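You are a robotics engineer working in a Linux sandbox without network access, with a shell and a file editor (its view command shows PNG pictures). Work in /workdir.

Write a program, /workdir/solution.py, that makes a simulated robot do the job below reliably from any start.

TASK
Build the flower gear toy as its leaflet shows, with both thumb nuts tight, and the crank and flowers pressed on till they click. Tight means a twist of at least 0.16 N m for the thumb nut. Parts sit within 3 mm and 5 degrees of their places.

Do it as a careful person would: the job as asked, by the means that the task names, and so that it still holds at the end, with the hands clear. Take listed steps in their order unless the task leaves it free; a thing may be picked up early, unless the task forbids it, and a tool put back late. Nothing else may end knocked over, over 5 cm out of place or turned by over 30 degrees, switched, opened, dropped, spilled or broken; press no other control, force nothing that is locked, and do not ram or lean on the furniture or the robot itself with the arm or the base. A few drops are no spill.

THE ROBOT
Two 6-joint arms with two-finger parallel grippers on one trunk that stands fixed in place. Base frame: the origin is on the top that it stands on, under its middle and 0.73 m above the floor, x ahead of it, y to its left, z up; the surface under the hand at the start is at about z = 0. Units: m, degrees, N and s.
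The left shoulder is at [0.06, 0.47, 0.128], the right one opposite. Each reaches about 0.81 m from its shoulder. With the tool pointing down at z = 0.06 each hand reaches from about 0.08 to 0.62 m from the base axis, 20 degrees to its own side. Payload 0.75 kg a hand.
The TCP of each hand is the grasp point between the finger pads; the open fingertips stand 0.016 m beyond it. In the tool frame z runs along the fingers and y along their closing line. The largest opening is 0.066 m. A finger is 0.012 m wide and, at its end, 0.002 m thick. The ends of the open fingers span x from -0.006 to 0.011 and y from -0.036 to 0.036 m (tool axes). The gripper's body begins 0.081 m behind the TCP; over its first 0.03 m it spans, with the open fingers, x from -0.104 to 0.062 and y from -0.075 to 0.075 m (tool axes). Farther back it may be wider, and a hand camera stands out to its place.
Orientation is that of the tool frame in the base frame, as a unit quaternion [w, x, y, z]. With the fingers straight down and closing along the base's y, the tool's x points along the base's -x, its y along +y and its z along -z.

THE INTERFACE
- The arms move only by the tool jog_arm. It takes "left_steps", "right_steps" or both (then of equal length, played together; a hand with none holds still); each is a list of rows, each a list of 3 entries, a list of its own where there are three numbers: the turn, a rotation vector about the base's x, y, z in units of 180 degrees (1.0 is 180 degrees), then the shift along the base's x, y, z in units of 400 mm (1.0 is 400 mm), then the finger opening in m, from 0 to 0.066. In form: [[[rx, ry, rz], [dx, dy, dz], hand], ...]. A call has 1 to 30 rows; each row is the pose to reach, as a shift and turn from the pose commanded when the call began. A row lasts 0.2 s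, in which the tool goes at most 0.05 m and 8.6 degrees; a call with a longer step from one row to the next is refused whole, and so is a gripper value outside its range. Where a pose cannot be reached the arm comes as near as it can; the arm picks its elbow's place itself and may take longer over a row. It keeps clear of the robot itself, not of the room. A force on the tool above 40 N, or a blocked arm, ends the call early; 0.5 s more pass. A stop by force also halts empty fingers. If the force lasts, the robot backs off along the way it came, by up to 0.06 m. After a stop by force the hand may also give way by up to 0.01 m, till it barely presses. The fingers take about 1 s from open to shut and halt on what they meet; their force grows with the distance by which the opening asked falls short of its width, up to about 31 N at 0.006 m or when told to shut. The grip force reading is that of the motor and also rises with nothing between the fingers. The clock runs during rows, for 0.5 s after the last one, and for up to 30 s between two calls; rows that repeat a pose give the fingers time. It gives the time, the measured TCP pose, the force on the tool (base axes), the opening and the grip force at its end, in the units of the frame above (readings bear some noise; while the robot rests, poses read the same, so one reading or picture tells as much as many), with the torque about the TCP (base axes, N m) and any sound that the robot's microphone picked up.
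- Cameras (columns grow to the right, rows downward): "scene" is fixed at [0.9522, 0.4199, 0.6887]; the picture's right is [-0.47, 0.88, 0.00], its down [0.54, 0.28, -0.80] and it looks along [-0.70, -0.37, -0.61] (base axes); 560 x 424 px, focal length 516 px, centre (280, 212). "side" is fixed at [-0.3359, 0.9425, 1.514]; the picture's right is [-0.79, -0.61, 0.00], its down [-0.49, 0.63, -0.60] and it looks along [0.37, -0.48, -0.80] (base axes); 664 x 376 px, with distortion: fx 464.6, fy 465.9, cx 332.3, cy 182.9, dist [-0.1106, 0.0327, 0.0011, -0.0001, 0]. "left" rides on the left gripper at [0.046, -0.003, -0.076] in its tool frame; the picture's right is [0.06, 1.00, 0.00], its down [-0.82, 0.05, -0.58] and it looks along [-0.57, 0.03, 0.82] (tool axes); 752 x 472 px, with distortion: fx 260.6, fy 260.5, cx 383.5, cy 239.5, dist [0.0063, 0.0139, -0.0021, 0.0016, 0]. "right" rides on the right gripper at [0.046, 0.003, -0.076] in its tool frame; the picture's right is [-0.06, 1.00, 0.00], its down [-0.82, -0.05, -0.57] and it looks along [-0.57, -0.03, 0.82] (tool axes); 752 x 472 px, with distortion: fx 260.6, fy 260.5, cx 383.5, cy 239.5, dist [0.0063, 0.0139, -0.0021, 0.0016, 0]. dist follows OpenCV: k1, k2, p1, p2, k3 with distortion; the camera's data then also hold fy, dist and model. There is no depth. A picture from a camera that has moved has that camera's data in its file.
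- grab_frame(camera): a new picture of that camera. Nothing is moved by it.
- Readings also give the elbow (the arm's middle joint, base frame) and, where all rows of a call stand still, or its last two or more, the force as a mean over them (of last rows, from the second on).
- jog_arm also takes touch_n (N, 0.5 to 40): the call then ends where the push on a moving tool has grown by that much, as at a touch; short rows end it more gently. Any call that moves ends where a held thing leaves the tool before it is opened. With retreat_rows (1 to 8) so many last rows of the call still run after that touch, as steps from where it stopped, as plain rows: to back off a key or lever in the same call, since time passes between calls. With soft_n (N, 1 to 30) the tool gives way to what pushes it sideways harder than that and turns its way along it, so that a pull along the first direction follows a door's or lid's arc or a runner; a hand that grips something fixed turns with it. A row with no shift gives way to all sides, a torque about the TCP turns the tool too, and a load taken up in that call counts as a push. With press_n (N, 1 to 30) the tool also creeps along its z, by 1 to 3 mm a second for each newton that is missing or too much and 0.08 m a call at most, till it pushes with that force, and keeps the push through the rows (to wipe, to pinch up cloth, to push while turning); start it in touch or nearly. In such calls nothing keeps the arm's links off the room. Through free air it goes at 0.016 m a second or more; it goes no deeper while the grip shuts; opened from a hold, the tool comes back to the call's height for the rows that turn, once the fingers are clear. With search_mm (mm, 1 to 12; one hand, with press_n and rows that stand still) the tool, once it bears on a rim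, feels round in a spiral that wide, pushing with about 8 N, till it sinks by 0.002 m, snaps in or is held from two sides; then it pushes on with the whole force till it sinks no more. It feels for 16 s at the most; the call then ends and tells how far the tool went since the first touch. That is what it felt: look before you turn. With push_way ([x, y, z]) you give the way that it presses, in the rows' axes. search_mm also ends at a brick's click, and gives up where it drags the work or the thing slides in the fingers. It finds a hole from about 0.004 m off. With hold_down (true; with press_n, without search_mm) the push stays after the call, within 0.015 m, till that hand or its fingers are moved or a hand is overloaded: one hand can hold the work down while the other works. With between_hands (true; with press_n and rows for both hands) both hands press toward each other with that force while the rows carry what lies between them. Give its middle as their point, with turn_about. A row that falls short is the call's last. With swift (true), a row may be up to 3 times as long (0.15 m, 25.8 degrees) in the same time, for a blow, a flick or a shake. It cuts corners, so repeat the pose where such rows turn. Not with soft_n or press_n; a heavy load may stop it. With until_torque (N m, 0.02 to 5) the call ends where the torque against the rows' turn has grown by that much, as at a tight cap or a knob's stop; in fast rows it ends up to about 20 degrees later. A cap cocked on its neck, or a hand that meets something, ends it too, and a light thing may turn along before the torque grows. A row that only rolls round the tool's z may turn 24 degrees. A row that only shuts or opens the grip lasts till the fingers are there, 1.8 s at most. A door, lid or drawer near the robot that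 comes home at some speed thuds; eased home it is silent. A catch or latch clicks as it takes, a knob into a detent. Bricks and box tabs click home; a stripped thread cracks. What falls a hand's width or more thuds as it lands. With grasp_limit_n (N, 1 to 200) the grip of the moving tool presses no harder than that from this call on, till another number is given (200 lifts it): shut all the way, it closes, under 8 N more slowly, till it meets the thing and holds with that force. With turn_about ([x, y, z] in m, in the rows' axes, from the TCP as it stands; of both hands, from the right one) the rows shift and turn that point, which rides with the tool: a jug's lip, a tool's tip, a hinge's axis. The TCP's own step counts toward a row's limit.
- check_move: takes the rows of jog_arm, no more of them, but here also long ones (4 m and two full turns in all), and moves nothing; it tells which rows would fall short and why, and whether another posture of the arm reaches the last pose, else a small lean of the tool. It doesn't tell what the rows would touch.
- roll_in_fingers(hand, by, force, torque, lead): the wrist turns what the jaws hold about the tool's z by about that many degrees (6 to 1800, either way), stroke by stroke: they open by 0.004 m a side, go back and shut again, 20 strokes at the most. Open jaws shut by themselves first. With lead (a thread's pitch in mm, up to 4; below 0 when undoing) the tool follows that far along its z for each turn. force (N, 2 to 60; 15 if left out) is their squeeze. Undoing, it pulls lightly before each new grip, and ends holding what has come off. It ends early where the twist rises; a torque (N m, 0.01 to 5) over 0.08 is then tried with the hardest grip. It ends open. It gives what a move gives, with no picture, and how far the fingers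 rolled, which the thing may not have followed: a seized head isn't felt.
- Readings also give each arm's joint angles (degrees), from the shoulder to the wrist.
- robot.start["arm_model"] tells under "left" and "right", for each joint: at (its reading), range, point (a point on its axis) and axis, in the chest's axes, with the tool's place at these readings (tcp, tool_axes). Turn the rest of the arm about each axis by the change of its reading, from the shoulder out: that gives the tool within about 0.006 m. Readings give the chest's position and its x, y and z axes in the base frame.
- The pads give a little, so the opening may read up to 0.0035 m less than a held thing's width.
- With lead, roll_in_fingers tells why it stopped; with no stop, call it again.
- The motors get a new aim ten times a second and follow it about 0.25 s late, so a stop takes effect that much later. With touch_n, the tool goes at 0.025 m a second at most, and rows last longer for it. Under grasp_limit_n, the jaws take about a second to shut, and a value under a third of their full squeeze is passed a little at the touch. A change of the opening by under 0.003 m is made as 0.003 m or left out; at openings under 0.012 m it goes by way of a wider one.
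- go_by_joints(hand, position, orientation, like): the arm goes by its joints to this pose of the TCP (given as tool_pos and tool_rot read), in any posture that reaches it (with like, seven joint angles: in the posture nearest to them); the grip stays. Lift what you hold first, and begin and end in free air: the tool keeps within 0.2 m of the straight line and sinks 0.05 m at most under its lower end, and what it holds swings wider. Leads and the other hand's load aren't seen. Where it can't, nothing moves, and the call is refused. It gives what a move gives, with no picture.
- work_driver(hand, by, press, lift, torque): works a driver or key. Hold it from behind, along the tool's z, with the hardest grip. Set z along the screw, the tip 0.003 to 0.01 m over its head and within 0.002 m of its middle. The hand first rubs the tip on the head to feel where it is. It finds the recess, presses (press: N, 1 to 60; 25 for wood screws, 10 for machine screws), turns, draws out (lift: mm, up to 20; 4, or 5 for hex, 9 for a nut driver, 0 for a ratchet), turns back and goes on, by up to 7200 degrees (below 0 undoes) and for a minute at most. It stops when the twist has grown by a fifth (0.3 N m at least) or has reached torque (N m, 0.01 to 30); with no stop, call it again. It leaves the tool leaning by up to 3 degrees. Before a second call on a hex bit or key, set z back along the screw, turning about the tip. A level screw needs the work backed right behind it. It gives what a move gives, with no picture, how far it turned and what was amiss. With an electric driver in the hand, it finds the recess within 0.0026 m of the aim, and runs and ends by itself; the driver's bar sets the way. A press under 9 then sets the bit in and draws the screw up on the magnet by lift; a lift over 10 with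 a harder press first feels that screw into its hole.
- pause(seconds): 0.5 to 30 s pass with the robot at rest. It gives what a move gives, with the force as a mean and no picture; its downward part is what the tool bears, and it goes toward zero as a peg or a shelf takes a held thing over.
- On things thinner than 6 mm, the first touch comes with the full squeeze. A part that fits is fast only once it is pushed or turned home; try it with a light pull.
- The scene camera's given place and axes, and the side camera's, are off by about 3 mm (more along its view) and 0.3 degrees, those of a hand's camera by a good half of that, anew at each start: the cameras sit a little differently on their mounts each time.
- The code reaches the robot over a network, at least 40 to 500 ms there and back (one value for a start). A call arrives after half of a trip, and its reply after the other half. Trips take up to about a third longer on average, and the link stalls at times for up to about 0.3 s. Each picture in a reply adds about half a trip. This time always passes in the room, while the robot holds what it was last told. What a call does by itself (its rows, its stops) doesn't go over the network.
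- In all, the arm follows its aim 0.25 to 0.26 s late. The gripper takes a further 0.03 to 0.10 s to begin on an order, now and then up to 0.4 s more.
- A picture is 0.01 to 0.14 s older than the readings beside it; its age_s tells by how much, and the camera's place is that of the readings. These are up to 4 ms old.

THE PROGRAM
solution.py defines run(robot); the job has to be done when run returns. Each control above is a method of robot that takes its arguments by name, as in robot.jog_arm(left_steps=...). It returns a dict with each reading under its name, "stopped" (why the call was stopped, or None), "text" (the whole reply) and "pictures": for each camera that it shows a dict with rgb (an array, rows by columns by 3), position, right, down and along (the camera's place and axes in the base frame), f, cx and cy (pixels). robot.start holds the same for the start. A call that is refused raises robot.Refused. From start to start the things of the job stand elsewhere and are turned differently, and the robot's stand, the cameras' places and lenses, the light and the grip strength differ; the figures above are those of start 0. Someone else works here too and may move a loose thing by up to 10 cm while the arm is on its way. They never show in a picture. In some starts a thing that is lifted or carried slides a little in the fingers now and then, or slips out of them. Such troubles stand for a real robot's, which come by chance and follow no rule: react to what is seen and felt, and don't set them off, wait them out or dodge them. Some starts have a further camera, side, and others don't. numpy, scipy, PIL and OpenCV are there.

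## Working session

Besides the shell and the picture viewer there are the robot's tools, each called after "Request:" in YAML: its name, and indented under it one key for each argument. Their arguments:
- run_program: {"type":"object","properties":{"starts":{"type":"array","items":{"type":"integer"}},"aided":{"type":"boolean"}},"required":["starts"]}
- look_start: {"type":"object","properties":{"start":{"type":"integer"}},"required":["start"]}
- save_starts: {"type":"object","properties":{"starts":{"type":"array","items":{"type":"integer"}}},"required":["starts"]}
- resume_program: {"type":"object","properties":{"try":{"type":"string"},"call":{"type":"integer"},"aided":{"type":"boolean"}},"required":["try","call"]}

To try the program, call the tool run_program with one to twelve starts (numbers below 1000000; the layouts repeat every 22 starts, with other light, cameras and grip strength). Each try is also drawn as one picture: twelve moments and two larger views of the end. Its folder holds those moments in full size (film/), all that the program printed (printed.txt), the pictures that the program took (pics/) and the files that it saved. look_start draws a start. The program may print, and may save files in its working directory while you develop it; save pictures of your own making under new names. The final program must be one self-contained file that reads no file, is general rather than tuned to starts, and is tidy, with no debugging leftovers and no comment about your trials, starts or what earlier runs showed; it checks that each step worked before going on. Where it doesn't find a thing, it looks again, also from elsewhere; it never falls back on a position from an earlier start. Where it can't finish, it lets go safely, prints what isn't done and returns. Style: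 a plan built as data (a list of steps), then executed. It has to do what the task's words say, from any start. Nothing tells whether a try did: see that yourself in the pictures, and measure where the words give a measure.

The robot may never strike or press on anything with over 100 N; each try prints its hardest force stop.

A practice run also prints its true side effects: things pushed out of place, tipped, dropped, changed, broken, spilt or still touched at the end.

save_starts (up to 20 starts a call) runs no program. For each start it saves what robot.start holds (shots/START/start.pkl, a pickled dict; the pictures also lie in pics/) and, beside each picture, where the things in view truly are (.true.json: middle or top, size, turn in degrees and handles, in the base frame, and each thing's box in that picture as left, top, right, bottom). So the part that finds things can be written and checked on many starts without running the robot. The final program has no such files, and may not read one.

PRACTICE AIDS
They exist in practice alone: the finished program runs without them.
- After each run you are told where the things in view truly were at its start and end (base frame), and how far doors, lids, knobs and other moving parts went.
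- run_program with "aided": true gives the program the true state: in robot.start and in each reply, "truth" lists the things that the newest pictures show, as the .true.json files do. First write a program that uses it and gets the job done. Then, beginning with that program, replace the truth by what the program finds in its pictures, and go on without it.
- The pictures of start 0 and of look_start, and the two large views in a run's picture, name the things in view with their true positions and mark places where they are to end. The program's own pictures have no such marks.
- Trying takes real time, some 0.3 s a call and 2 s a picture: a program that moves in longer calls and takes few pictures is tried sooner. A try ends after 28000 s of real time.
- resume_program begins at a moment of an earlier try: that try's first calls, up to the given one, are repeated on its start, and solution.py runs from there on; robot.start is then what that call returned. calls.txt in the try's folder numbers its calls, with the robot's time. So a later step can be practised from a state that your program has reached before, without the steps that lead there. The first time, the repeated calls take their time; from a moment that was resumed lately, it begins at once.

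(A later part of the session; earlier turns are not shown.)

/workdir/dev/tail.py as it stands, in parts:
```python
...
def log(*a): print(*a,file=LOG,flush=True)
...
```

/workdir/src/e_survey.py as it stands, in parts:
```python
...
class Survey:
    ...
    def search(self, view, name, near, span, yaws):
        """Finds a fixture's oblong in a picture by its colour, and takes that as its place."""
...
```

```bash
cd /workdir; cat src/b_kin.py src/d_sight.py src/e_survey.py
```

```text
from a_geom import *


# ---------------------------------------------------------------- the arms' build

SIDE = {"left": 1, "right": -1}
SHOULDER = np.array([60.0, 470.0, 128.0])
UPPER_ARM, FOREARM, HAND = np.array([60.0, 0.0, 300.0]), 300.0, 199.7
JOINT_RANGE = np.array([[-170, -98, 12, -165, 14, -168], [170, 67, 165, 165, 121, 168]]) * DEG
USUAL_LOAD = np.array([0.0, 7.0, 4.0, 0.0, 0.0, 0.0])


def shoulder_of(hand):
    return SHOULDER * [1, SIDE[hand], 1]


def forward(hand, joints):
    """The tool's pose at these joint angles, with a point on each joint's axis and the axes."""
    roll = -SIDE[hand] * Z
    place, axes, points, lines = shoulder_of(hand), np.eye(3), [], []
    links = ((roll, 0 * Z), (Y, UPPER_ARM), (Y, FOREARM * Z), (roll, 0 * Z), (Y, 0 * Z), (roll, HAND * Z))
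    for angle, (line, link) in zip(joints, links):
        points.append(place)
        lines.append(axes @ line)
        axes = axes @ turn(line * angle)
        place = place + axes @ link
    return pose(place, axes), np.array(points), np.array(lines)


def jacobian(place, points, lines):
    return np.r_[np.cross(lines, place - points).T, lines.T]


def backward(hand, tool):
    """The joint angles for one or many poses of the tool (elbow up, wrist unflipped); NaN out of reach."""
    wrist = tool[..., :3, 3] - HAND * tool[..., :3, 2] - shoulder_of(hand)
    upper, span = length(UPPER_ARM), np.linalg.norm(wrist, axis=-1)
    span = np.where((span > 150) & (span < upper + FOREARM - 1), span, np.nan)
    kink = np.arctan2(UPPER_ARM[0], UPPER_ARM[2])
    bend = np.arccos((span ** 2 - upper ** 2 - FOREARM ** 2) / (2 * upper * FOREARM))
    lean = np.arccos(wrist[..., 2] / span) - np.arctan2(FOREARM * np.sin(bend), upper + FOREARM * np.cos(bend))
    outward = unit(wrist * [1, 1, 0])
    cos, sin = np.cos(lean + bend)[..., None], np.sin(lean + bend)[..., None]
    rest = np.stack([cos * outward - sin * Z, outward[..., [1, 0, 2]] * [-1, 1, 0], sin * outward + cos * Z], -2) @ tool[..., :3, :3]
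    sense = -SIDE[hand]
    return np.stack([sense * np.arctan2(wrist[..., 1], wrist[..., 0]), lean - kink, bend + kink,
                     sense * np.arctan2(rest[..., 1, 2], rest[..., 0, 2]), np.arccos(np.clip(rest[..., 2, 2], -1, 1)),
                     sense * np.arctan2(rest[..., 2, 1], -rest[..., 2, 0])], -1)


def margins(joints):
    """How far each joint is from the nearer end of its range."""
    return np.minimum(joints - JOINT_RANGE[0], JOINT_RANGE[1] - joints)


def in_range(joints):
    return bool((margins(joints) > 0).all())


def gravity_load(tool, points, lines):
    """The torque of the arm's weight on each joint, in N m."""
    masses = ((0.6 * points[2] + 0.4 * points[1], 0.8, 1), (0.5 * (points[2] + points[4]), 0.8, 2),
              (0.55 * points[4] + 0.45 * tool[:3, 3], 1.0, 5))
    return sum(0.0098 * mass * (np.cross(centre - points, -Z) * lines).sum(1) * (np.arange(6) <= last)
               for centre, mass, last in masses)


def hanging(yaw, pitch=0.0):
    """Tool axes with the fingers down and the camera looking along yaw; pitch leans the fingers that way."""
    return turn(Z * yaw) @ turn(-Y * pitch) @ np.diag([-1.0, 1.0, -1.0])


# Sections of a finger in the tool's axes: z, x from and to, y from and to (beyond half the opening).
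FINGER = np.array([[15.0, -1.6, 8.4, 0.0, 0.9], [-30.0, -18.0, 18.0, 4.5, 21.0], [-50.0, -25.5, 29.5, 6.0, 27.0],
                   [-72.0, -25.5, 29.5, 6.0, 27.0]])
PAD = np.array([3.4, 0.0, 15.0])
FINGER_EDGES = np.array([[[8.35, 0.85, 15.0], [15.25, 16.53, -20.0]], [[-14.35, 3.51, -20.0], [-1.59, -0.06, 15.0]],
                         [[-0.5, 0.0, 14.9], [6.5, 0.0, 14.9]]])
CAMERA_SEAT = {"left": pose((46.2, -2.5, -77.3), turn(np.array([-28.05, -26.4, 83.62]) * DEG)),
               "right": pose((46.5, 3.0, -77.3), turn(np.array([-26.81, -28.51, 90.25]) * DEG))}


def on_fingers(points, width):
    """Points of one finger, for both fingers at this opening."""
    return [(points + Y * width / 2) * [1, side, 1] for side in (1, -1)]


def finger_hulls(width):
    rings = [np.array([[x, y, z] for x in (x0, x1) for y in (y0, y1)]) for z, x0, x1, y0, y1 in FINGER]
    return [hull for low, high in zip(rings, rings[1:]) for hull in on_fingers(np.r_[low, high], width)]


def finger_edges(width):
    shares = np.linspace(0.05, 0.95, 14)[:, None]
    points = np.concatenate([start + shares * (end - start) for start, end in FINGER_EDGES])
    ways = np.repeat(unit(FINGER_EDGES[:, 1] - FINGER_EDGES[:, 0]), len(shares), 0)
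    return np.concatenate(on_fingers(points, width)), np.r_[-ways, ways * [1, -1, 1]]


def skin(start, end, spacing):
    """Points over the faces of a tapering box between two sections (z, x from, x to, y from, y to)."""
    start, end = np.array(start, float), np.array(end, float)
    rings = [start + share * (end - start) for share in np.linspace(0, 1, int(abs(end[0] - start[0]) / spacing) + 2)]
    return np.concatenate([lifted(np.r_[outline, along_outline(outline, spacing)[0]], z) for z, x0, x1, y0, y1 in rings
                           for outline in [oblong(x1 - x0, y1 - y0, ((x0 + x1) / 2, (y0 + y1) / 2))]])


FINGER_SKIN = np.concatenate([skin(a, b, spacing) for a, b, spacing in zip(FINGER, FINGER[1:], (3.5, 7, 11))])
BODY_SKIN = np.concatenate([skin((near, *box), (far, *box), 16) for near, far, box in (
    (-70, -105, (-30, 34, -81, 81)), (-67, -115, (34, 65, -27, 27)), (-87, -153, (-109, -30, -35, 35)),
    (-105, -235, (-42, 42, -46, 46)))])


def hand_points(width):
    return np.concatenate(on_fingers(FINGER_SKIN, width) + [BODY_SKIN])
from c_things import *


# ---------------------------------------------------------------- pictures

def reported_pose(picture):
    axes = np.column_stack([picture["right"], picture["down"], picture["along"]])
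    return pose(np.array(picture["position"]) * 1000, Rotation.from_matrix(axes).as_matrix())


class View:
    """A hand camera's picture, freed of distortion, with the camera's pose."""

    def __init__(self, hand, picture, joints, width):
        self.hand, self.joints, self.width = hand, joints, width
        self.focal = np.array([picture["f"], picture.get("fy", picture["f"])])
        self.centre = np.array([picture["cx"], picture["cy"]])
        lens = np.array([[self.focal[0], 0, self.centre[0]], [0, self.focal[1], self.centre[1]], [0, 0, 1]])
        self.size = np.array(picture["rgb"].shape[1::-1])
        maps = cv2.initUndistortRectifyMap(lens, np.array(picture.get("dist", [0.0] * 5)), None, lens,
                                           tuple(self.size), cv2.CV_32FC1)
        self.rgb = cv2.GaussianBlur(cv2.remap(picture["rgb"], *maps, cv2.INTER_CUBIC), (0, 0), 0.6)
        inside = cv2.remap(np.ones(self.rgb.shape[:2], np.uint8), *maps, cv2.INTER_NEAREST)
        self.blind = 1 - cv2.erode(inside, np.ones((5, 5)), borderValue=0)
        self.pose, self.masks = reported_pose(picture), {}

    @property
    def eye(self):
        return self.pose[:3, 3]

    def ahead(self, points):
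        return (points - self.eye) @ self.pose[:3, :3]

    def pixels(self, points):
        local = self.ahead(points)
        return local[..., :2] / np.maximum(local[..., 2:], 1.0) * self.focal + self.centre

    def rays(self, pixels):
        flat = (np.asarray(pixels, float) - self.centre) / self.focal
        return unit(np.concatenate([flat, np.ones_like(flat[..., :1])], -1) @ self.pose[:3, :3].T)

    def on_level(self, pixels, z):
        rays = self.rays(pixels)
        return self.eye + rays * ((z - self.eye[2]) / np.minimum(rays[..., 2:], -1e-3))

    def shows(self, points, blind=None):
        at = self.pixels(np.atleast_2d(points))[None]
        return sampled(self.blind if blind is None else blind, at, cv2.INTER_NEAREST, 1)[0] == 0

    def paint(self, mask, corners, value=1, origin=(0, 0)):
        """Fills the outline of a convex body, given by its corners."""
        corners = corners[self.ahead(corners)[:, 2] > 8]
        if len(corners) > 2:
            at = np.round(np.clip(self.pixels(corners) - origin, -5000, 5000) * 16).astype(np.int32)
            cv2.fillConvexPoly(mask, cv2.convexHull(at), value, shift=4)


def sampled(image, pixels, method=cv2.INTER_LINEAR, outside=0):
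    pixels = np.clip(pixels, -1e4, 1e4).astype(np.float32)
    return cv2.remap(image, pixels[..., 0], pixels[..., 1], method, borderValue=outside)


class Edges:
    """Model edge points matched to the steps that a picture shows across them.

    A one-channel image has to fall outward; in a colour image any step counts."""

    def __init__(self, view, image, points, ways, reach, least=4.0, blind=None):
        blind = view.blind if blind is None else blind
        self.view = view
        self.open = view.shows(points, blind) if len(points) else np.zeros(0, bool)
        self.found = self.open.copy()
        self.pixels, self.normals = np.zeros((2, len(points), 2))
        self.offsets, self.strength = np.zeros((2, len(points)))
        if not self.open.any():
            return
        at = view.pixels(points[self.open])
        tangents = unit(view.pixels(points[self.open] + 0.01 * ways[self.open]) - at)
        normals = np.c_[-tangents[:, 1], tangents[:, 0]]
        steps = np.arange(-np.ceil(reach) - 1, np.ceil(reach) + 1.1, 0.5)
        lines = at[:, None] + steps[:, None] * normals[:, None]
        profile = np.mean([sampled(image, lines + side * tangents[:, None]) for side in (-0.8, 0, 0.8)], 0, np.float32)
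        fall = profile[:, :-2] - profile[:, 2:]
        fall = np.linalg.norm(fall, axis=2) if fall.ndim == 3 else fall
        fall[sampled(blind, lines[:, 1:-1], cv2.INTER_NEAREST, 1) > 0] = np.nan
        before, here, after = fall[:, :-2], fall[:, 1:-1], fall[:, 2:]
        peaks = (here >= before) & (here >= after) & (here > least)
        best = np.argmax(np.where(peaks, here * np.exp(-0.5 * (steps[2:-2] / reach) ** 2), 0), 1)
        rows = np.arange(len(at))
        before, here, after = (np.nan_to_num(a[rows, best]) for a in (before, here, after))
        offsets = steps[best + 2] + 0.25 * (before - after) / np.minimum(before - 2 * here + after, -1e-6)
        self.found[self.open] = peaks[rows, best]
        self.offsets[self.open], self.strength[self.open] = offsets, here
        self.pixels[self.open], self.normals[self.open] = at + offsets[:, None] * normals, normals

    def share(self, within=1.0):
        return float((self.found & (np.abs(self.offsets) < within)).sum() / max(self.open.sum(), 1))

    def misfit(self, points):
        """For the matched points: the gaps to the picture's edges, and how a shift of each closes them."""
        points, normals = points[self.found], self.normals[self.found] * self.view.focal
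        local = self.view.ahead(points)
        gaps = ((self.pixels[self.found] - self.view.pixels(points)) * self.normals[self.found]).sum(1)
        slope = np.c_[normals, -(normals * local[:, :2]).sum(1) / local[:, 2]] / local[:, 2:]
        return gaps, slope @ self.view.pose[:3, :3].T, points


def twist_slope(slope, points, about):
    return np.c_[slope, np.cross(points - about, slope)]


def robust_weights(gaps, scale):
    return 1 / (1 + (gaps / scale) ** 2) ** 2 / scale ** 2


def shrinking(reach, last=2.0):
    reaches = [last, last]
    while reaches[0] < reach:
        reaches.insert(0, reaches[0] * 1.7)
    return reaches
from d_sight import *


# ---------------------------------------------------------------- where the hands and the fixtures truly are

class Fixture:
    """A flat thing on the table whose edges tell a camera where it is."""

    def __init__(self, size, foot, top, colour, holes=()):
        self.size, self.top, self.colour = size, top, np.float32(colour)
        outlines = [(oblong(*size), 4.0, 1)] + [(hole, 1.5, -1) for hole in holes]
        parts = [(lifted(at, top), lifted(way, 0) * sense, np.full(len(at), (top - foot) * (sense > 0)))
                 for outline, step, sense in outlines for at, way, _ in [along_outline(outline, step)]]
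        self.points, self.ways, self.drops = (np.concatenate(column) for column in zip(*parts))

    def edges(self, view, frame):
        """Edge points with their directions and numbers. A side face in view shows at its top or at its foot."""
        points, ways = placed(frame, self.points), self.ways @ frame[:3, :3].T
        feet = points - self.drops[:, None] * Z
        faced = (self.drops > 0) & ((np.cross(ways, Z) * (view.eye - points)).sum(1) > 0)
        along = unit(view.pixels(points + 0.1 * ways) - view.pixels(points))
        apart = np.abs((along[:, ::-1] * [-1, 1] * (view.pixels(feet) - view.pixels(points))).sum(1))
        tops, both = np.flatnonzero(~faced | (apart > 4) | (apart < 0.5)), np.flatnonzero(faced & (apart > 4))
        numbers = np.r_[tops, both]
        return np.r_[self.points[tops], self.points[both] - self.drops[both, None] * Z], self.ways[numbers], numbers


WARM, PALE = (1, 0, -0.7), (0, 0.3, 0.7)
FIXTURES = {
    "base": Fixture(BASE_SIZE, 0, BASE_TOP, WARM, [SLOT] + [circle(3.1, (u, AXLE_LINE)) for u in HOLES.values()]),
    "gear board": Fixture(BOARD_SIZE, 0, BOARD_TOP, WARM),
    "flower board": Fixture(BOARD_SIZE, 0, BOARD_TOP, WARM),
    "strip": Fixture(STRIP_SIZE, REST_TOP, REST_TOP + STRIP_THICK, PALE, STRIP_HOLES),
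}
OFFSET, FLEX, STAND, LOCAL, MOUNT = slice(0, 6), slice(6, 12), slice(12, 15), slice(15, 21), slice(21, 27)
ARM_SPREAD = np.r_[[2.5 * DEG] * 6, [0.15 * DEG] * 6, [1.5] * 3, [0.3] * 3, [0.07 * DEG] * 3, [2.0] * 3, [0.2 * DEG] * 3]


class Survey:
    """One Kalman filter for each arm's errors, its camera's seat, and the fixtures' places."""

    def __init__(self):
        self.slots, self.known = {}, set()
        spreads = []
        for name in list(SIDE) + list(FIXTURES):
            spread = ARM_SPREAD if name in SIDE else [30.0, 30.0, 0.2]
            self.slots[name] = np.arange(len(spread)) + len(spreads)
            spreads += list(spread)
        self.state, self.cover = np.zeros(len(spreads)), np.diag(np.square(spreads))
        self.last_seen_from = {hand: 0 * Z for hand in SIDE}

    def frame(self, name):
        return flat_pose(*self.state[self.slots[name]])

    def doubt(self, name, shift, yaw):
        slot = self.slots[name]
        self.cover[slot, slot] += np.square([shift, shift, yaw])

    def put(self, name, x, y, yaw):
        slot = self.slots[name]
        self.state[slot] = x, y, yaw
        self.cover[slot, :] = self.cover[:, slot] = 0
        self.doubt(name, 20.0, 0.1)
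        self.known.add(name)

    def pinned(self, frame, names=FIXTURES):
        """A pose in the frame of the nearest fixture, so that it follows when that one is measured anew."""
        name = min(self.known & set(names), key=lambda name: length((self.frame(name) - frame)[:2, 3]), default=None)
        return (inverse(self.frame(name)) @ frame if name else frame), name

    def offsets(self, hand):
        return self.state[self.slots[hand]][OFFSET]

    def _bend(self, hand, joints):
        errors = self.state[self.slots[hand]]
        return errors[OFFSET] + errors[FLEX] * (gravity_load(*forward(hand, joints)) - USUAL_LOAD)

    def _local(self, hand):
        return nudged(np.eye(4), self.state[self.slots[hand]][LOCAL])

    def mount(self, hand):
        return nudged(CAMERA_SEAT[hand], self.state[self.slots[hand]][MOUNT])

    def tool(self, hand, joints):
        """The tool's true pose at these readings."""
        tool = forward(hand, joints + self._bend(hand, joints))[0]
        return shifted(tool, self.state[self.slots[hand]][STAND]) @ self._local(hand)

    def joints_for(self, hand, tool):
        """The readings at which the tool truly has this pose; NaN out of reach."""
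        true = backward(hand, shifted(tool @ inverse(self._local(hand)), -self.state[self.slots[hand]][STAND]))
        return true if np.isnan(true).any() else true - self._bend(hand, true - self.offsets(hand))

    def _camera_slope(self, view):
        """How the camera shifts and turns with each entry of the state."""
        tool = self.tool(view.hand, view.joints)
        view.pose = tool @ self.mount(view.hand)
        _, points, lines = forward(view.hand, view.joints + self._bend(view.hand, view.joints))
        joints = jacobian(view.eye, points, lines)
        own = np.kron(np.eye(2), tool[:3, :3])
        local = own.copy()
        local[:3, 3:] = -cross_matrix(view.eye - tool[:3, 3]) @ tool[:3, :3]
        slope = np.zeros((6, len(self.state)))
        load = gravity_load(*forward(view.hand, view.joints)) - USUAL_LOAD
        slope[:, self.slots[view.hand]] = np.c_[joints, joints * load, np.eye(6)[:, :3], local, own]
        return slope

    def _fixture_slope(self, name, slope, points, view, camera):
        rows = -twist_slope(slope, points, view.eye) @ camera
        rows[:, self.slots[name]] += twist_slope(slope, points, self.frame(name)[:3, 3])[:, [0, 1, 5]]
        return rows

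    def advance(self, view, strain=1.0):
        """The local error fades with the way gone since the last picture."""
        tool = forward(view.hand, view.joints)[0]
        marker = tool[:3, 3] + 100 * tool[:3, 0]
        keep = 0.9 * np.exp(-length(marker - self.last_seen_from[view.hand]) / 80)
        self.last_seen_from[view.hand] = marker
        slot = self.slots[view.hand][LOCAL]
        self.state[slot] *= keep
        self.cover[slot, :] *= keep
        self.cover[:, slot] *= keep
        self.cover[slot, slot] += ARM_SPREAD[LOCAL] ** 2 * (strain ** 2 - keep ** 2)
        view.pose = self.tool(view.hand, view.joints) @ self.mount(view.hand)

    def hide_fingers(self, view):
        fingers, tool = np.zeros_like(view.blind), view.pose @ inverse(self.mount(view.hand))
        for hull in finger_hulls(view.width):
            view.paint(fingers, placed(tool, hull))
        fingers[int(0.8 * len(fingers)):] = 1
        view.blind |= cv2.dilate(fingers, np.ones((5, 5)))

    def seat_camera(self, view):
        """Fits the fingers' edges, which tells how the camera sits on the hand. Gives the share that fits."""
        points, ways = finger_edges(view.width)
        image, slot = -16 * np.sqrt(np.maximum(view.rgb.max(2), 1, dtype=np.float32)), self.slots[view.hand][MOUNT]
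        before, prior = self.state.copy(), np.linalg.inv(self.cover)
        for reach in shrinking(25):
            view.pose = self.mount(view.hand)
            edges = Edges(view, image, points, ways, reach)
            for _ in range(3):
                gaps, slope, at = edges.misfit(points)
                rows = np.zeros((len(gaps), len(before)))
                rows[:, slot] = -twist_slope(slope, at, view.eye)
                weighted = rows.T * robust_weights(gaps, reach / 2.5)
                information = prior + weighted @ rows
                self.state += np.linalg.solve(information, weighted @ gaps + prior @ (before - self.state))
                view.pose = self.mount(view.hand)
        if edges.share() > 0.6:
            self.cover = np.linalg.inv(information)
        else:
            self.state = before
        return edges.share()

    def _match(self, view, name, reach, blind):
        frame, fixture = self.frame(name), FIXTURES[name]
        points, ways, numbers = fixture.edges(view, frame)
        edges = Edges(view, view.rgb @ fixture.colour, placed(frame, points), ways @ frame[:3, :3].T, reach, blind=blind)
        return edges, points, numbers

    def _reach(self, view, name, blind):
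        """How far from the model its edges may lie in the picture; None if too little of it is in view."""
        edges, points, _ = self._match(view, name, 2, blind)
        if edges.open.sum() < 20:
            return None
        edges.found = edges.open
        _, slope, points = edges.misfit(placed(self.frame(name), points))
        rows = self._fixture_slope(name, slope, points, view, self._camera_slope(view))
        return float(np.clip(3 * np.sqrt(np.percentile(((rows @ self.cover) * rows).sum(1), 75)), 3, 30))

    def _share(self, view, name, blind):
        edges, _, numbers = self._match(view, name, 2, blind)
        return len(set(numbers[edges.found & (np.abs(edges.offsets) < 1)])) / max(len(set(numbers[edges.open])), 1)

    def locate(self, view, names, blind=None):
        """Fits the fixtures' edges in a picture. Tells for each one in view whether it did fit."""
        reaches = {name: reach for name in names for reach in [self._reach(view, name, blind)] if reach}
        if not reaches:
            return {}
        before, prior = self.state.copy(), np.linalg.inv(self.cover)
        for reach in shrinking(max(reaches.values())):
            matches = {name: self._match(view, name, reach, blind) for name in reaches}
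            for _ in range(3):
                camera = self._camera_slope(view)
                information, pull = prior.copy(), prior @ (before - self.state)
                for name, (edges, points, _) in matches.items():
                    gaps, slope, points = edges.misfit(placed(self.frame(name), points))
                    rows = self._fixture_slope(name, slope, points, view, camera)
                    weighted = rows.T * robust_weights(gaps, reach / 2.5) * np.minimum(edges.strength[edges.found] / 12, 1)
                    information += weighted @ rows
                    pull += weighted @ gaps
                self.state += np.linalg.solve(information, pull)
            self._camera_slope(view)
        shares = {name: self._share(view, name, blind) for name in reaches}
        view.surprise, view.shares = float((self.state - before) @ prior @ (self.state - before)), shares  #dbg
        worst = min(shares, key=shares.get)
        if shares[worst] > 0.5:
            self.cover = np.linalg.inv(information)
            return dict.fromkeys(shares, True)
        self.state = before
        self._camera_slope(view)
        return {worst: False, **self.locate(view, set(reaches) - {worst}, blind)}

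    def search(self, view, name, near, span, yaws):
        """Finds a fixture's oblong in a picture by its colour, and takes that as its place."""
        fixture, cell, rim = FIXTURES[name], 2.0, 8.0
        image, seen = view.rgb @ fixture.colour, (view.blind == 0).astype(np.float32)
        inner = tuple(int(side / cell) | 1 for side in fixture.size)
        bands = [tuple(side + int(grow * rim / cell) for side in inner) for grow in (-2, 0, 2)]
        extent = [np.arange(-half, half + 1, cell) for half in np.array(fixture.size) / 2 + span + rim]
        grid = np.stack([*np.meshgrid(*extent), np.full((len(extent[1]), len(extent[0])), fixture.top)], -1)
        best = (-np.inf, None)
        for yaw in yaws:
            points = placed(flat_pose(*near, yaw), grid)
            at = view.pixels(points)
            weight = sampled(seen, at)
            sums = [cv2.boxFilter(np.dstack([sampled(image, at) * weight, weight]), -1, band, normalize=False,
                                  borderType=cv2.BORDER_CONSTANT) for band in bands]
            inside, outside = sums[1] - sums[0], sums[2] - sums[1]
            score = inside[..., 0] / (inside[..., 1] + 50) - outside[..., 0] / (outside[..., 1] + 1)
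            score[(np.abs(points[..., :2] - near) > span).any(-1)] = -np.inf
            index = np.unravel_index(np.argmax(score), score.shape)
            best = max(best, (score[index], (*points[index][:2], yaw)), key=lambda entry: entry[0])
        self.put(name, *best[1])
```

```bash
cd /workdir; awk '/STEP 21/,0' runs/031_start50/log.txt; echo ------; awk '/STEP 21/,0' runs/031_start45/log.txt; echo -----;  awk '/STEP 21/,0' runs/031_start47/log.txt; echo -----;  awk '/STEP 21/,0' runs/031_start49/log.txt
```

```text
STEP 21 fit_sign [] call 602 t 1168.7 real 1528 cpu 50
  plan 6.2 1 legs, checks 4
 leg right hold 4.0 from [ 235.64 -395.9     5.  ] tilt9 yaw89 to [226.05  -6.12  10.  ] tilt9 yaw94 (17.0, 12.0)
  look 160 {'flower': True} 2.0
  grasp [ 2.94  1.14  0.3  -0.23  0.24 -0.09] width 3.0 4.0
  look 161 {'base': True} 0.9
  held 0.64 [-0.8  -0.77 -0.78  0.92 -0.42  0.21]
  look 162 {'base': True} 2.8
  held 0.64 [-0.1  -0.08 -0.14  0.11 -0.19  0.05]
  peck [-0. -0.] [ 0.74  0.21 13.13  0.36 -0.29 -0.02] [-3.1, -7.3, 5.2]
  look 163 {'base': True} 0.2
  held 0.66 [-0.87  0.44 -0.02 -0.77 -0.49  0.26]
  peck [-0.3 -0. ] [-0.21 -4.92 13.27 -0.36 -0.12  0.12] [-0.1, 0.9, 12.5]
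  look 164 {'base': True} 0.1
  held 0.64 [ 0.26 -0.18  0.15  0.22  0.09  0.15]
  peck [-0.3 -0. ] [-0.62 -2.88 12.58 -0.52 -0.01 -0.02] [-4.3, -12.6, 7.5]
  look 165 {'base': True} 0.4
  held 0.66 [ 1.06  0.05  0.1  -0.03  0.61  0.04]
  peck [-0.3 -0. ] [-0.19 -1.97 12.99 -0.49 -0.23  0.26] [1.2, 2.3, 14.1]
  look 166 {'base': True} 0.2
  held 0.68 [-1.14 -0.28 -0.25  0.48 -0.65 -0.35]
  peck [-0.3 -0. ] [-0.52  2.79 13.36  0.49 -0.12  0.2 ] [-2.6, -7.9, 6.5]
  look 167 {'base': True} 0.3
  held 0.70 [-0.05 -0.44 -0.03  0.59  0.17 -0.03]
  peck [-0.3 -0. ] [-0.16 -1.19 13.13 -0.01 -0.26  0.06] [1.3, 2.4, 12.2]
  look 168 {'base': True} 0.1
  held 0.59 [ 0.03 -0.43  0.03  0.58  1.26 -0.17]
  peck [-0.3  0.3] [-0.21 -0.97 12.96 -0.28 -0.17  0.41] [2.3, 6.3, 14.6]
  look 169 {'base': True} 0.0
  held 0.58 [-0.09 -0.53  0.1   0.66  1.62  0.57]
  peck [-0.3  0.6] [ 0.26 -2.1  12.71 -0.54  0.06  0.03] [-2.4, -7.2, 10.2]
  look 170 {'base': True} 0.1
  held 0.55 [-0.11 -0.08  0.1   0.02  1.22  0.12]
  peck [-0.3  0.6] [-1.45 -1.31 12.82 -0.47 -0.04  0.09] [-4.2, -9.6, 12.3]
  look 171 {'base': True} 0.2
  held 0.54 [-0.9  -0.03  0.02  0.21  0.36 -0.31]
  peck [-0.3  0.6] [ 0.12  0.94 12.69 -0.42 -0.08 -0.04] [1.1, 4.1, 14.8]
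  look 172 {'base': True} 0.0
  held 0.53 [-0.2  -0.37  0.01  0.47  0.18  0.14]
  peck [-0.6  0.3] [-0.75  0.63 12.74 -0.4  -0.23  0.34] [1.6, 5.7, 14.5]
  look 173 {'base': True} 0.0
  held 0.56 [-0.04  0.01  0.08 -0.19  0.4   0.21]
  peck [ 1.2 -0. ] [ 1.03 -1.3  12.35 -0.73  0.08  0.02] [-1.9, -7.2, 11.3]
TROUBLE fit_sign () call 646 the sign does not go into its place
  look 174 {'base': True} 0.2
  held 0.51 [ 0.09  0.42 -0.59 -0.42 -0.48 -0.36]
  look 175 {'base': True} 0.6
  held 0.51 [ 0.09 -0.07 -0.06  0.06  0.36  0.14]
  peck [-0. -0.] [ 0.72 -3.31 13.48  0.2  -0.25 -0.25] [1.2, 2.5, 13.2]
  look 176 {'base': True} 0.2
  held 0.54 [-0.14 -0.03 -0.03  0.21 -0.03 -0.12]
  peck [-0. -0.] [ 0.85 -2.42 13.21  0.02 -0.16 -0.14] [2.0, 1.6, 14.3]
  look 177 {'base': True} 0.1
  held 0.54 [-0.01 -0.22 -0.18  0.11 -0.36  0.23]
  peck [-0. -0.] [-0.65 -1.51 13.48 -0.08  0.07  0.54] [-2.5, -3.6, 8.6]
  look 178 {'base': True} 0.0
  held 0.53 [ 0.07 -0.07 -0.03  0.19 -0.3  -0.23]
  peck [-0.   0.3] [ 0.35  2.33 13.51  0.35 -0.28  0.05] [-1.1, -3.4, 7.1]
  look 179 {'base': True} 0.1
  held 0.58 [ 0.11  0.11 -0.02  0.01 -0.21 -0.24]
  peck [-0. -0.] [ 0.92  0.79 13.45  0.25 -0.18 -0.07] [-2.0, -9.7, 6.7]
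  look 180 {'base': True} 0.1
  held 0.58 [-0.13  0.04 -0.11 -0.01 -0.32 -0.19]
  peck [-0.3 -0. ] [-0.63 -1.39 13.09 -0.02  0.1   0.09] [-3.8, -10.3, 8.3]
  look 181 {'base': True} 0.1
  held 0.54 [ 0.35 -0.13  0.14  0.01  0.54  0.34]
  peck [-0. -0.] [-0.82 -1.35 13.19 -0.2  -0.02  0.32] [1.6, 5.2, 14.5]
  look 182 {'base': True} 0.6
  held 0.53 [-0.23 -0.25 -0.12  0.21 -0.41  0.35]
  peck [-0.   0.3] [-0.5  -1.27 13.26 -0.22 -0.13 -0.11] [-2.6, -4.8, 9.6]
  look 183 {'base': True} 0.3
  held 0.58 [-0.05  0.19  0.24 -0.31  0.77  0.14]
  peck [-0.3  0.3] [-0.52 -1.13 12.84 -0.42 -0.01  0.2 ] [2.7, 4.6, 14.9]
  look 184 {'base': True} 0.2
  held 0.53 [ 0.05 -0.12  0.11  0.16  0.63 -0.06]
  peck [-0.   0.3] [ 0.39 -1.25 12.89 -0.38 -0.   -0.12] [2.1, 2.4, 15.4]
  look 185 {'base': True} 0.2
  held 0.53 [-0.18 -0.16 -0.04  0.13 -0.09  0.11]
  peck [-0.3  0.6] [ 0.24  0.05 12.79 -0.29 -0.05  0.2 ] [1.3, 0.1, 13.2]
  look 186 {'base': True} 1.2
  held 0.55 [ 0.11  0.05 -0.17  0.25 -0.69 -0.53]
  peck [-0.6  0.6] [-0.    2.91 13.13  0.12 -0.15  0.14] [-3.0, -10.5, 6.3]
TROUBLE fit_sign () call 687 the sign does not go into its place
  look 187 {'base': True} 0.1
  held 0.64 [ 0.15 -1.15 -0.83  1.85 -4.91 -0.35]
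  look 188 {'base': True} 0.2
  held 0.39 [-0.34  0.1   0.01 -0.01 -0.61 -0.26]
  peck [-0. -0.] [ 1.46 -0.1  15.8   0.55 -0.28 -0.06] [-1.1, -4.0, 9.6]
  look 189 {'base': True} 0.2
  held 0.46 [ 0.02  0.7   0.14 -1.38 -0.01  0.4 ]
  peck [-0.3 -0. ] [-0.82 -5.83 15.44 -0.56  0.24  0.8 ] [-1.6, -4.0, 12.3]
  look 190 {'base': True} 0.2
  held 0.49 [ 0.09 -0.05 -0.03 -0.09 -0.61  0.27]
  peck [-0.3 -0. ] [ 0.47 -0.72 15.31  0.24 -0.25 -0.02] [1.5, 3.3, 12.0]
  look 191 {'base': True} 0.0
  held 0.60 [-1.14  0.22 -0.3  -0.18 -1.86 -0.13]
  peck [-0.3  0.3] [-0.39 -1.02 16.19 -0.46 -0.16  0.11] [-5.5, -15.9, 7.5]
  look 192 {'base': True} 0.7
  held 0.68 [ 0.19 -0.03 -0.2  -0.03 -0.09 -0.28]
  peck [-0.3  0.6] [-0.73 -1.98 14.48 -0.37  0.06  0.34] [-0.2, -2.0, 12.1]
  look 193 {'base': True} 0.1
  held 0.63 [ 0.28 -0.04 -0.18  0.05 -0.74  0.21]
  peck [-0.3  0.6] [ 0.4   1.04 14.53 -0.11 -0.14 -0.09] [-5.1, -14.2, 4.7]
  look 194 {'base': True} 0.1
  held 0.61 [-0.06  0.13 -0.16 -0.23 -0.28  0.02]
  peck [-0.6  0.3] [ 0.04 -1.98 13.17 -0.64 -0.12  0.24] [0.2, -2.6, 10.7]
  look 195 {'base': True} 0.3
  held 0.62 [ 0.72  0.01  0.11 -0.01 -0.13 -0.04]
  peck [-0.6  0.3] [-0.25  3.49 12.67  0.23 -0.1  -0.02] [-3.1, -11.5, 4.1]
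  look 196 {'base': True} 0.3
  held 0.62 [ 0.17 -0.    0.05  0.02  0.11  0.02]
  peck [-0.6  0.3] [-1.33 -2.19 12.58 -0.61  0.18  0.09] [0.9, 3.5, 14.9]
  look 197 {'base': True} 0.3
  held 0.63 [-0.17  0.04 -0.17 -0.11 -0.56  0.12]
  peck [-0.6  0.3] [-0.54  2.05 12.63  0.09 -0.21 -0.07] [0.5, 1.1, 10.0]
  look 198 {'base': True} 1.2
  held 0.61 [-0.01  0.03 -0.05  0.01 -0.17 -0.15]
  peck [-0.6  0.3] [-0.94  1.65 12.91 -0.03 -0.17  0.02] [-4.5, -12.2, 5.2]
  look 199 {'base': True} 0.6
  held 0.65 [-0.   -0.01 -0.07  0.01 -0.3   0.06]
  peck [-0.6  0.3] [-0.37  2.14 12.91  0.08 -0.12  0.13] [-4.7, -12.3, 3.5]
TROUBLE fit_sign () call 728 the sign does not go into its place
  look 200 {'base': True} 0.2
  held 0.71 [-0.65  0.19 -0.   -0.19 -0.99  0.38]
  look 201 {'base': True} 3.0
  held 0.67 [-0.05 -0.04 -0.19  0.04 -0.54 -0.1 ]
  peck [-0. -0.] [ 1.11 -0.89 13.2   0.28 -0.37 -0.22] [-4.9, -12.6, 3.4]
  look 202 {'base': True} 0.3
  held 0.61 [-0.17  0.08 -0.11 -0.08 -0.31 -0.39]
  peck [-0.3 -0. ] [ 0.71 -1.72 13.38  0.14 -0.13  0.16] [-4.2, -14.4, 4.9]
  look 203 {'base': True} 0.1
  held 0.60 [-0.24 -0.04  0.2  -0.04  0.13  0.19]
  peck [-0.3  0.3] [-0.83 -4.96 12.25 -0.75  0.14  0.07] [-3.8, -14.1, 5.9]
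  look 204 {'base': True} 0.3
  held 0.63 [ 0.07 -0.01  0.09  0.01 -0.28  0.05]
  peck [-0.3  0.3] [-1.32 -1.82 12.14 -0.38 -0.03 -0.02] [-2.7, -11.4, 5.0]
  look 205 {'base': True} 0.1
  held 0.65 [-0.1   0.06 -0.17 -0.04 -0.43 -0.24]
  peck [-0.   0.3] [ 1.06  2.56 12.22  0.34 -0.3   0.33] [-3.8, -12.7, 3.7]
  look 206 {'base': True} 0.6
  held 0.66 [-0.19 -0.   -0.11 -0.01 -0.34  0.03]
  peck [-0.   0.3] [-1.35  1.65 12.47  0.08 -0.23  0.1 ] [2.8, 3.9, 9.5]
  look 207 {'base': True} 0.2
  held 0.64 [-0.08  0.01 -0.01 -0.03 -0.12 -0.03]
  peck [-0.   0.3] [-0.69  1.86 12.16  0.22 -0.08  0.02] [2.6, 7.6, 8.5]
  look 208 {'base': True} 0.0
  held 0.63 [-0.12  0.01 -0.02 -0.   -0.23 -0.02]
  peck [-0. -0.] [ 0.   -0.95 12.27 -0.15 -0.15  0.11] [-4.1, -10.9, 4.0]
  look 209 {'base': True} 0.1
  held 0.63 [-0.11 -0.06 -0.01  0.06 -0.27  0.26]
  peck [-0.   0.3] [-0.61 -1.76 12.05 -0.19  0.08  0.43] [-2.2, -9.3, 5.5]
  look 210 {'base': True} 0.0
  held 0.58 [-0.16 -0.04 -0.01  0.04 -0.33  0.17]
  peck [-0.   0.3] [-0.2  -0.41 12.14 -0.08  0.01  0.09] [2.9, 4.4, 9.5]
  look 211 {'base': True} 0.0
  held 0.65 [-0.19  0.09 -0.2  -0.05 -0.45 -0.38]
  peck [0.3 0.6] [ 2.27  0.92 10.88 -0.05 -0.31 -0.  ] [2.5, 5.1, 6.2]
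  bear [ 2.6  -0.95  7.39  0.07 -0.32  0.29] [3.2, 7.0, 11.8]
  down [ 2.46 -2.77  3.86 -0.02 -0.17  0.03] [-3.4, -10.4, 8.2]
  down [ 2.39 -2.69  3.42  0.48 -0.23  0.06] [0.9, 2.2, 9.8]
  look 212 {'base': True} 0.1
  seated 0.61 [-1.66 -0.03  0.59 -0.04  1.53  0.53]
END call 773 real 2024 cpu 57 MB 201
------
STEP 21 fit_sign [] call 575 t 1200.5 real 1505 cpu 47
  plan 6.2 1 legs, checks 4
 leg right hold 4.0 from [ 242.88 -427.21    5.  ] tilt9 yaw90 to [244.69 -36.28  10.  ] tilt9 yaw80 (17.0, 12.0)
  look 151 {'flower': True} 7.9
  grasp [ 0.56 -0.28 -0.48 -0.08 -0.29  0.01] width 2.9 4.0
  look 152 {'base': True} 1.7
  held 0.64 [ 1.74 -0.03  0.79  0.08  1.95  0.25]
  look 153 {'base': True} 0.4
  held 0.63 [-0.47 -0.02 -0.05  0.12 -0.58  0.2 ]
  peck [-0. -0.] [ 1.1   0.07 15.43  0.43 -0.47  0.32] [-3.6, -6.6, 11.5]
  look 154 {'base': True} 0.3
  held 0.50 [ 0.05  0.03  0.18 -0.09 -0.44 -0.31]
  peck [-0.3 -0. ] [ 0.2  -0.37 15.16  0.47 -0.19  0.26] [2.7, 6.1, 16.4]
  look 155 {'base': True} 0.4
  held 0.50 [-0.21 -0.01  0.04  0.   -0.56  0.14]
  peck [-0.6  0.3] [ 0.17  0.15 15.12  0.37 -0.18  0.04] [-0.7, -1.5, 13.3]
  look 156 {'base': True} 0.0
  held 0.49 [-0.2  -0.    0.05  0.   -0.56  0.02]
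  peck [-0.9  0.3] [-1.02 -0.91 15.18  0.27 -0.08  0.13] [-3.5, -10.0, 13.2]
  look 157 {'base': True} 0.2
  held 0.49 [-0.41  0.02  0.03 -0.07 -0.7  -0.18]
  peck [-0.6  0.9] [ 0.71  3.45 15.28  0.84 -0.45  0.28] [-4.1, -10.5, 8.1]
  look 158 {'base': True} 0.4
  held 0.51 [-0.37 -0.02  0.01  0.09 -0.61  0.19]
  peck [-0.6  0.9] [-1.28  0.13 14.47  0.41 -0.1   0.02] [1.6, 3.4, 17.1]
  look 159 {'base': True} 0.2
  held 0.52 [-0.49 -0.02 -0.13  0.04 -0.6   0.18]
  peck [-0.   1.2] [ 0.13  0.66 14.01  0.18 -0.1   0.42] [1.0, 0.8, 13.7]
  look 160 {'base': True} 0.3
  held 0.57 [-0.74 -0.02 -0.21  0.07 -0.79  0.14]
  peck [ 0.6 -1.2] [-0.92 -1.9   6.93 -0.11  0.15 -0.03] [-2.4, -5.3, 1.6]
  down [-0.39 -1.73  0.54 -0.03 -0.3   0.08] [0.2, 0.0, 9.2]
  look 161 {'base': True} 0.2
  seated 0.74 [ 0.08  0.24 -1.7   1.25 -0.2   0.49]
END call 612 real 1611 cpu 49 MB 201
-----
STEP 21 fit_sign [] call 638 t 1097.1 real 1367 cpu 58
  plan 5.7 1 legs, checks 2
 leg right hold 4.0 from [ 232.56 -350.96    5.  ] tilt0 yaw89 to [243.34  31.38  10.  ] tilt0 yaw88 (17.0, 12.0)
  look 167 {'flower': True} 4.2
  grasp [-0.13  0.7   0.5  -0.35  0.    0.13] width 2.9 4.0
  look 168 {'base': True, 'gear b': True} 0.8
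  held 0.64 [-0.6  -0.45  0.29  0.75  1.91 -0.13]
  look 169 {'base': True, 'gear b': True} 0.9
  held 0.63 [ 0.1   0.04  0.03 -0.06  0.71 -0.04]
  peck [-0. -0.] [-0.01  1.34 13.79  0.39  0.06 -0.16] [-2.1, -7.1, 8.3]
  look 170 {'base': True} 0.5
  held 0.60 [ 0.55  0.32 -0.25 -0.85  0.17  0.97]
  peck [-0.  -0.3] [ 1.55 -0.31 13.97  0.21 -0.38 -0.14] [-3.8, -9.1, 7.5]
  look 171 {'base': True, 'gear b': True} 0.3
  held 0.52 [ 0.1  -0.58 -0.02  0.74  0.45 -0.13]
  peck [-0.3 -0.3] [-0.95  0.54 14.06  0.39 -0.03 -0.03] [-1.9, -5.0, 9.2]
  look 172 {'base': True, 'gear b': True} 0.8
  held 0.58 [ 0.43  0.27 -0.1   0.03  1.32 -0.73]
  peck [-0.  -0.3] [-0.25 -0.09 14.58  0.47  0.08 -0.59] [-2.2, -5.1, 8.6]
  look 173 {'base': True} 0.5
  held 0.55 [ 1.35  0.3  -0.08 -0.61  1.31  1.2 ]
  peck [-0.  -0.6] [ 0.04 -0.42 14.41  0.4  -0.11 -0.31] [-2.3, -7.4, 8.7]
  look 174 {'base': True, 'gear b': True} 0.6
  held 0.58 [-0.28 -0.26 -0.28  0.28 -0.81 -0.23]
  peck [-0.  -0.9] [-0.05 -0.55 13.86  0.31 -0.05 -0.37] [-1.1, -2.1, 10.8]
  look 175 {'base': True} 0.2
  held 0.67 [-0.    0.13 -0.18 -0.17 -0.17  0.06]
  peck [0.9 0.9] [ 1.71  1.03 13.52  0.28 -0.22 -0.03] [-2.5, -8.1, 9.3]
  look 176 {'base': True} 0.0
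  held 0.49 [ 0.44 -0.27  0.07  0.31  0.96 -0.01]
  peck [-0.9 -1.2] [-1.09 -0.85 13.59  0.38 -0.07 -0.13] [-2.0, -4.6, 9.1]
  look 177 {'base': True} 0.4
  held 0.59 [ 0.29  0.14 -0.06 -0.15  0.4   0.03]
  peck [ 0.6 -1.5] [ 0.64 -1.2  13.42  0.35 -0.02 -0.2 ] [0.6, 1.1, 10.7]
  look 178 {'base': True} 0.1
  held 0.61 [ 0.32  0.03  0.01 -0.05  0.61  0.03]
  peck [0.3 1.2] [-1.03  2.35 13.15  0.34  0.03  0.1 ] [0.9, 0.1, 11.8]
  look 179 {'base': True} 1.6
  held 0.66 [ 0.43  0.26 -0.22 -0.43  0.43 -0.12]
  peck [0.6 0.9] [ 1.4   0.1  13.45  0.41 -0.32  0.1 ] [-0.7, -0.6, 10.1]
  look 180 {'base': True} 0.2
  held 0.61 [ 0.21 -0.55 -0.08  0.77  1.02 -0.06]
  peck [-1.8  0.3] [-2.5   0.77 13.62  0.48 -0.1  -0.34] [-1.2, -1.2, 10.6]
TROUBLE fit_sign () call 682 the sign does not go into its place
  look 181 {'base': True} 0.1
  held 0.67 [ 0.23  0.16  0.19 -0.25  0.43  0.09]
  look 182 {'base': True} 0.4
  held 0.68 [ 0.1   0.23 -0.09 -0.3   0.12  0.03]
  peck [-0. -0.] [ 0.32  1.67 13.12  0.39 -0.12 -0.16] [2.4, 4.4, 13.4]
  look 183 {'base': True} 0.4
  held 0.70 [ 0.41  0.09 -0.21 -0.14  0.69 -0.06]
  peck [-0. -0.] [ 0.22  0.77 13.54  0.46 -0.11  0.03] [-2.4, -3.8, 9.9]
  look 184 {'base': True} 0.4
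  held 0.69 [ 0.22 -0.01 -0.12  0.06  0.61  0.03]
  peck [-0.  -0.3] [-0.77  0.32  8.07  0.1   0.17 -0.29] [-0.2, 1.0, 3.0]
  down [-0.14  0.36 -0.45  0.15 -0.14 -0.05] [-3.9, -8.3, 6.5]
  look 185 {'base': True, 'gear b': True} 0.4
  seated 0.65 [ 0.19 -0.46 -0.26 -0.81 -0.46  0.36]
END call 701 real 1527 cpu 61 MB 209
-----
STEP 21 fit_sign [] call 523 t 1068.0 real 1283 cpu 46
  plan 5.7 1 legs, checks 2
 leg right hold 4.0 from [ 240.32 -400.93    5.  ] tilt0 yaw90 to [225.16 -14.43  10.  ] tilt0 yaw89 (17.0, 12.0)
  base again {'base': True, 'flower board': True}
  look 135 {'base': True, 'flower': True} 2.4
  grasp [ 0.3   0.12  0.31  0.01  0.03 -0.28] width 2.9 4.0
  look 136 {'base': True} 0.1
  held 0.58 [ 0.33 -0.61 -0.01  0.54  1.72  0.59]
  look 137 {'base': True} 0.3
  held 0.61 [ 0.04  0.2  -0.03 -0.34 -0.23 -0.04]
  peck [-0. -0.] [ 0.8   0.41 13.23  0.07 -0.24 -0.12] [0.2, -0.2, 13.0]
  look 138 {'base': True} 0.4
  held 0.62 [ 0.73  0.24 -0.09 -0.31  0.98  0.04]
  peck [-0.3 -0. ] [-0.35  0.6   8.11  0.13 -0.01 -0.18] [0.3, 1.6, 4.1]
  down [-0.15  1.12 -0.96  0.12  0.05  0.12] [-0.7, -1.1, 8.3]
  look 139 {'gear b': False, 'base': True} 4.2
  seated 0.57 [-0.4  -0.21 -1.59 -1.39  0.59  0.23]
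END call 542 real 1339 cpu 47 MB 199
```

```bash
cd /workdir; cat > dev/slides.py <<'E'
import sys,glob,re,numpy as np
for d in sorted(sum([glob.glob('/workdir/runs/%s*'%p) for p in sys.argv[1:]],[])):
    step='';n=0
    for l in open(d+'/log.txt'):
        if l.startswith('STEP'): step=' '.join(l.split()[1:5])[:34]
        if 'grasp' in l: n=0
        m=re.match(r'\s+held ([\d.]+) \[(.*)\]',l)
        if m:
            v=np.array(m.group(2).split(),float); n+=1
            if np.abs(v[:3]).max()>(2.5 if n==1 else 1.5) or np.abs(v[3:]).max()>(5 if n==1 else 3.5) or float(m.group(1))<0.3: print(d[-11:],step,n,m.group(1),v)
        if '>>' in l and not re.search('click|snap|twist|torque',l): print(d[-11:],step,l.strip()[:200])
E
python3 dev/slides.py 031 | cut -c1-220 | head -70
```

```text
031_start45 19 fit_cap ['pink flower', 1 0.22 [-0.06 -0.13  0.51  0.27 -1.31 -0.35]
031_start45 19 fit_cap ['pink flower', 2 0.24 [-0.38  0.04  0.2   0.01 -0.69 -0.16]
031_start47 6 fit_gear ['red'] call >> 146 jog_arm stopped in row 6 (left hand): the held thing left the tool; the commanded pose is now the measured one
031_start47 14 start_nut ['left'] call 1 0.71 [-2.36  0.11 -1.33  0.15 -0.46 -5.96]
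031_start47 14 start_nut ['left'] call 1 0.69 [-0.85  0.11 -0.6   0.38  1.41 -6.23]
031_start49 14 start_nut ['left'] call 1 0.82 [-1.58 -0.14 -2.76  0.09 -0.95 -1.33]
031_start50 12 start_nut ['right'] call 1 0.61 [-0.89 -0.68  1.28 -0.21  6.34  4.27]
031_start50 21 fit_sign [] call 27 0.64 [ 0.15 -1.15 -0.83  1.85 -4.91 -0.35]
```

```bash
cd /workdir; awk '/STEP 12/,/STEP 16/' runs/031_start47/log.txt | grep -v "^  look" | cut -c1-170
```

```text
STEP 12 start_nut ['right'] call 269 t 449.0 real 501 cpu 33
  plan 4.1 1 legs, checks 2
 leg right hold 27.0 from [ 317.01 -247.19   17.01] tilt1 yaw30 to [ 306.25 -100.87   44.4 ] tilt0 yaw30 (40.0, 35.0)
  before 0.67 [-0.3  -0.18  0.33  0.33  0.83  1.49]
  grasp [-0.34  0.41  0.01 -0.    0.1  -0.01] width 26.8 27.0
  held 0.78 [-0.06 -0.14 -0.4   0.45  1.    0.36]
  held 0.78 [ 0.02 -0.02 -0.04  0.08  0.04  0.13]
  peck [-0. -0.] [-0.84 -0.19  7.84 -0.2   0.3   0.22] [-4.4, -6.1, 11.7]
  first turn 7.840189856565587 5.979124747606804 157.50880397632275
  nut 0.85 6.662499999999994 7.058395697978135
STEP 13 tighten_nut ['right'] call 285 t 482.5 real 541 cpu 34
  stroke 157.37819447316184 None 0.01 26.8
  nut 0.87 6.14736030050188 6.094694630697568
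  stroke 157.4436826614327 None 0.03 25.0
  nut 0.80 5.183431843678704 5.285557864254123
  stroke 157.40201001604288 None 0.02 25.0
  nut 0.80 4.374439773920628 4.2976385961870776
  stroke 157.50552431977164 None -0.01 25.0
  nut 0.80 3.386161081187872 3.302656826028361
  stroke 157.58006668284355 None 0.04 25.2
  nut 0.80 2.390920483379581 2.4801087075712758
  stroke 157.71047530181198 None 0.05 25.0
  nut 0.79 1.5679195572177491 1.4752379977950483
  stroke 147.92703017529226 None 0.03 25.2
  nut 0.74 0.5970191430197147 0.7929132941181436
   >> 331 jog_arm stopped in row 18 (right hand): the torque grew by the amount asked; the commanded pose is now the measured one
  stroke -37.52998632971564 stopped in row 18 (right hand): the torque grew by the amount asked; the commanded pose is now the measured one -0.14 25.0
   twists [0.   0.07 0.15 0.17 0.15 0.2  0.18 0.19 0.25 0.26 0.23 0.26 0.23 0.27 0.27 0.25] -25.20305281837458
  nut 0.78 0.5586424133185304 0.8714512921177757
   >> 353 jog_arm stopped in row 3 (right hand): the torque grew by the amount asked; the commanded pose is now the measured one
  stroke -103.70634268818148 stopped in row 3 (right hand): the torque grew by the amount asked; the commanded pose is now the measured one 0.05 25.6
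   twists [0.   0.28 0.33] -103.59965989566236
  nut 0.82 0.8669594264517357 0.7558265702600409
STEP 14 start_nut ['left'] call 360 t 591.3 real 727 cpu 35
  plan 8.1 2 legs, checks 4
 leg right hold 27.0 from [ 174.23 -147.62    0.02] tilt0 yaw58 to [165.  -0.   0.] tilt0 yaw74 (40.0, 35.0)
  before 0.71 [ 0.31 -0.04  0.08  1.28 -0.57 -0.64]
  grasp [ 0.53 -0.68  0.01  0.09  0.18  0.09] width 26.8 27.0
  held 0.85 [ 0.4  -0.1   0.19  0.31  0.23  0.42]
  laid at -0.1962456911700186 [-1.9, -8.6, 5.7]
  lies 0.73 [ 0.17 -0.18  0.47  0.71  0.04 -0.07]
  plan 7.1 1 legs, checks 2
 leg left hold 27.0 from [164.27  -0.39   0.16] tilt0 yaw-74 to [304.71 170.63  44.4 ] tilt0 yaw-1 (40.0, 35.0)
  before 0.78 [ 0.04 -0.13 -0.22 -1.05  0.51 -0.73]
  grasp [-0.98  0.34  0.64  0.3   0.35 -0.05] width 25.0 27.0
  held 0.71 [-2.36  0.11 -1.33  0.15 -0.46 -5.96]
  held 0.80 [-0.05  0.05  0.02  0.06 -0.04 -1.43]
  peck [-0. -0.] [-1.19 -2.54  7.85 -0.37  0.14 -0.43] [-0.8, -0.5, 14.2]
  first turn 7.8521594830533274 0.523114327143233 157.46464855094598
  nut 0.08 6.662499999999987 5.326092100671431
TROUBLE start_nut ('left',) call 387 the left nut did not stay on its stud
found strip False [327.01  58.03  -1.75]
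found strip False [464.62  68.68  -1.82]
found strip False [327.01  58.03  -1.75]
spot [398. 186.  10.] 0.71 left nut (array([397.13, 186.26,   7.  ]), 2)
  plan 4.1 1 legs, checks 3
 leg left hold 27.0 from [397.35 186.31   0.51] tilt1 yaw-59 to [305.51 169.53  44.4 ] tilt0 yaw-1 (40.0, 35.0)
  before 0.73 [-0.13  0.22  0.53 -0.55  0.88 -4.46]
  grasp [-1.18 -0.16  0.64  0.18  0.08  0.05] width 25.0 27.0
  held 0.69 [-0.85  0.11 -0.6   0.38  1.41 -6.23]
  held 0.76 [-0.05  0.    0.07  0.07 -0.   -1.63]
  peck [-0. -0.] [ 1.18 -0.86 10.49 -0.2  -0.07 -0.22] [-3.6, 4.7, 18.6]
  held 0.77 [-0.16  0.01 -0.14 -0.09 -0.01 -0.62]
  peck [-0.3 -0. ] [ 0.06  0.56  8.16  0.01  0.16 -0.06] [-0.8, 0.8, 19.2]
  first turn 8.164379991635684 6.133980500743434 157.3729365285598
  nut 0.88 6.662499999999994 7.179909899713913
STEP 15 tighten_nut ['left'] call 425 t 706.2 real 852 cpu 39
  stroke 157.50136404562903 None 0.02 25.0
  nut 0.86 6.268446830111003 6.453576301132841
  stroke 157.6665791985229 None 0.04 26.3
  nut 0.85 5.541539567804605 5.56140255976576
  stroke 157.77377924699064 None 0.03 26.8
  nut 0.81 4.648993604047014 4.593836951953385
  stroke 157.66124849083798 None 0.05 26.8
  nut 0.82 3.6818187280268617 3.487048247486861
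  stroke 157.6667883169867 None -0.00 25.0
  nut 0.75 2.5750107880528788 2.8078065320354213
  stroke 157.38832870476853 None 0.03 25.0
  nut 0.73 1.8967359462549638 1.8550739854203115
  stroke 157.71233307152465 None 0.03 25.0
  nut 0.69 0.9428783844775026 0.8858928453522878
   >> 470 jog_arm stopped in row 17 (left hand): the torque grew by the amount asked; the commanded pose is now the measured one
  stroke -41.338858840464184 stopped in row 17 (left hand): the torque grew by the amount asked; the commanded pose is now the measured one -0.01 26.1
   twists [0.   0.1  0.21 0.21 0.31 0.35] -39.028827389691266
  nut 0.75 0.6648472163261232 0.6631070998585216
STEP 16 fit_cap ['blue flower', 'blue'] call 480 t 790.5 real 989 cpu 40
```

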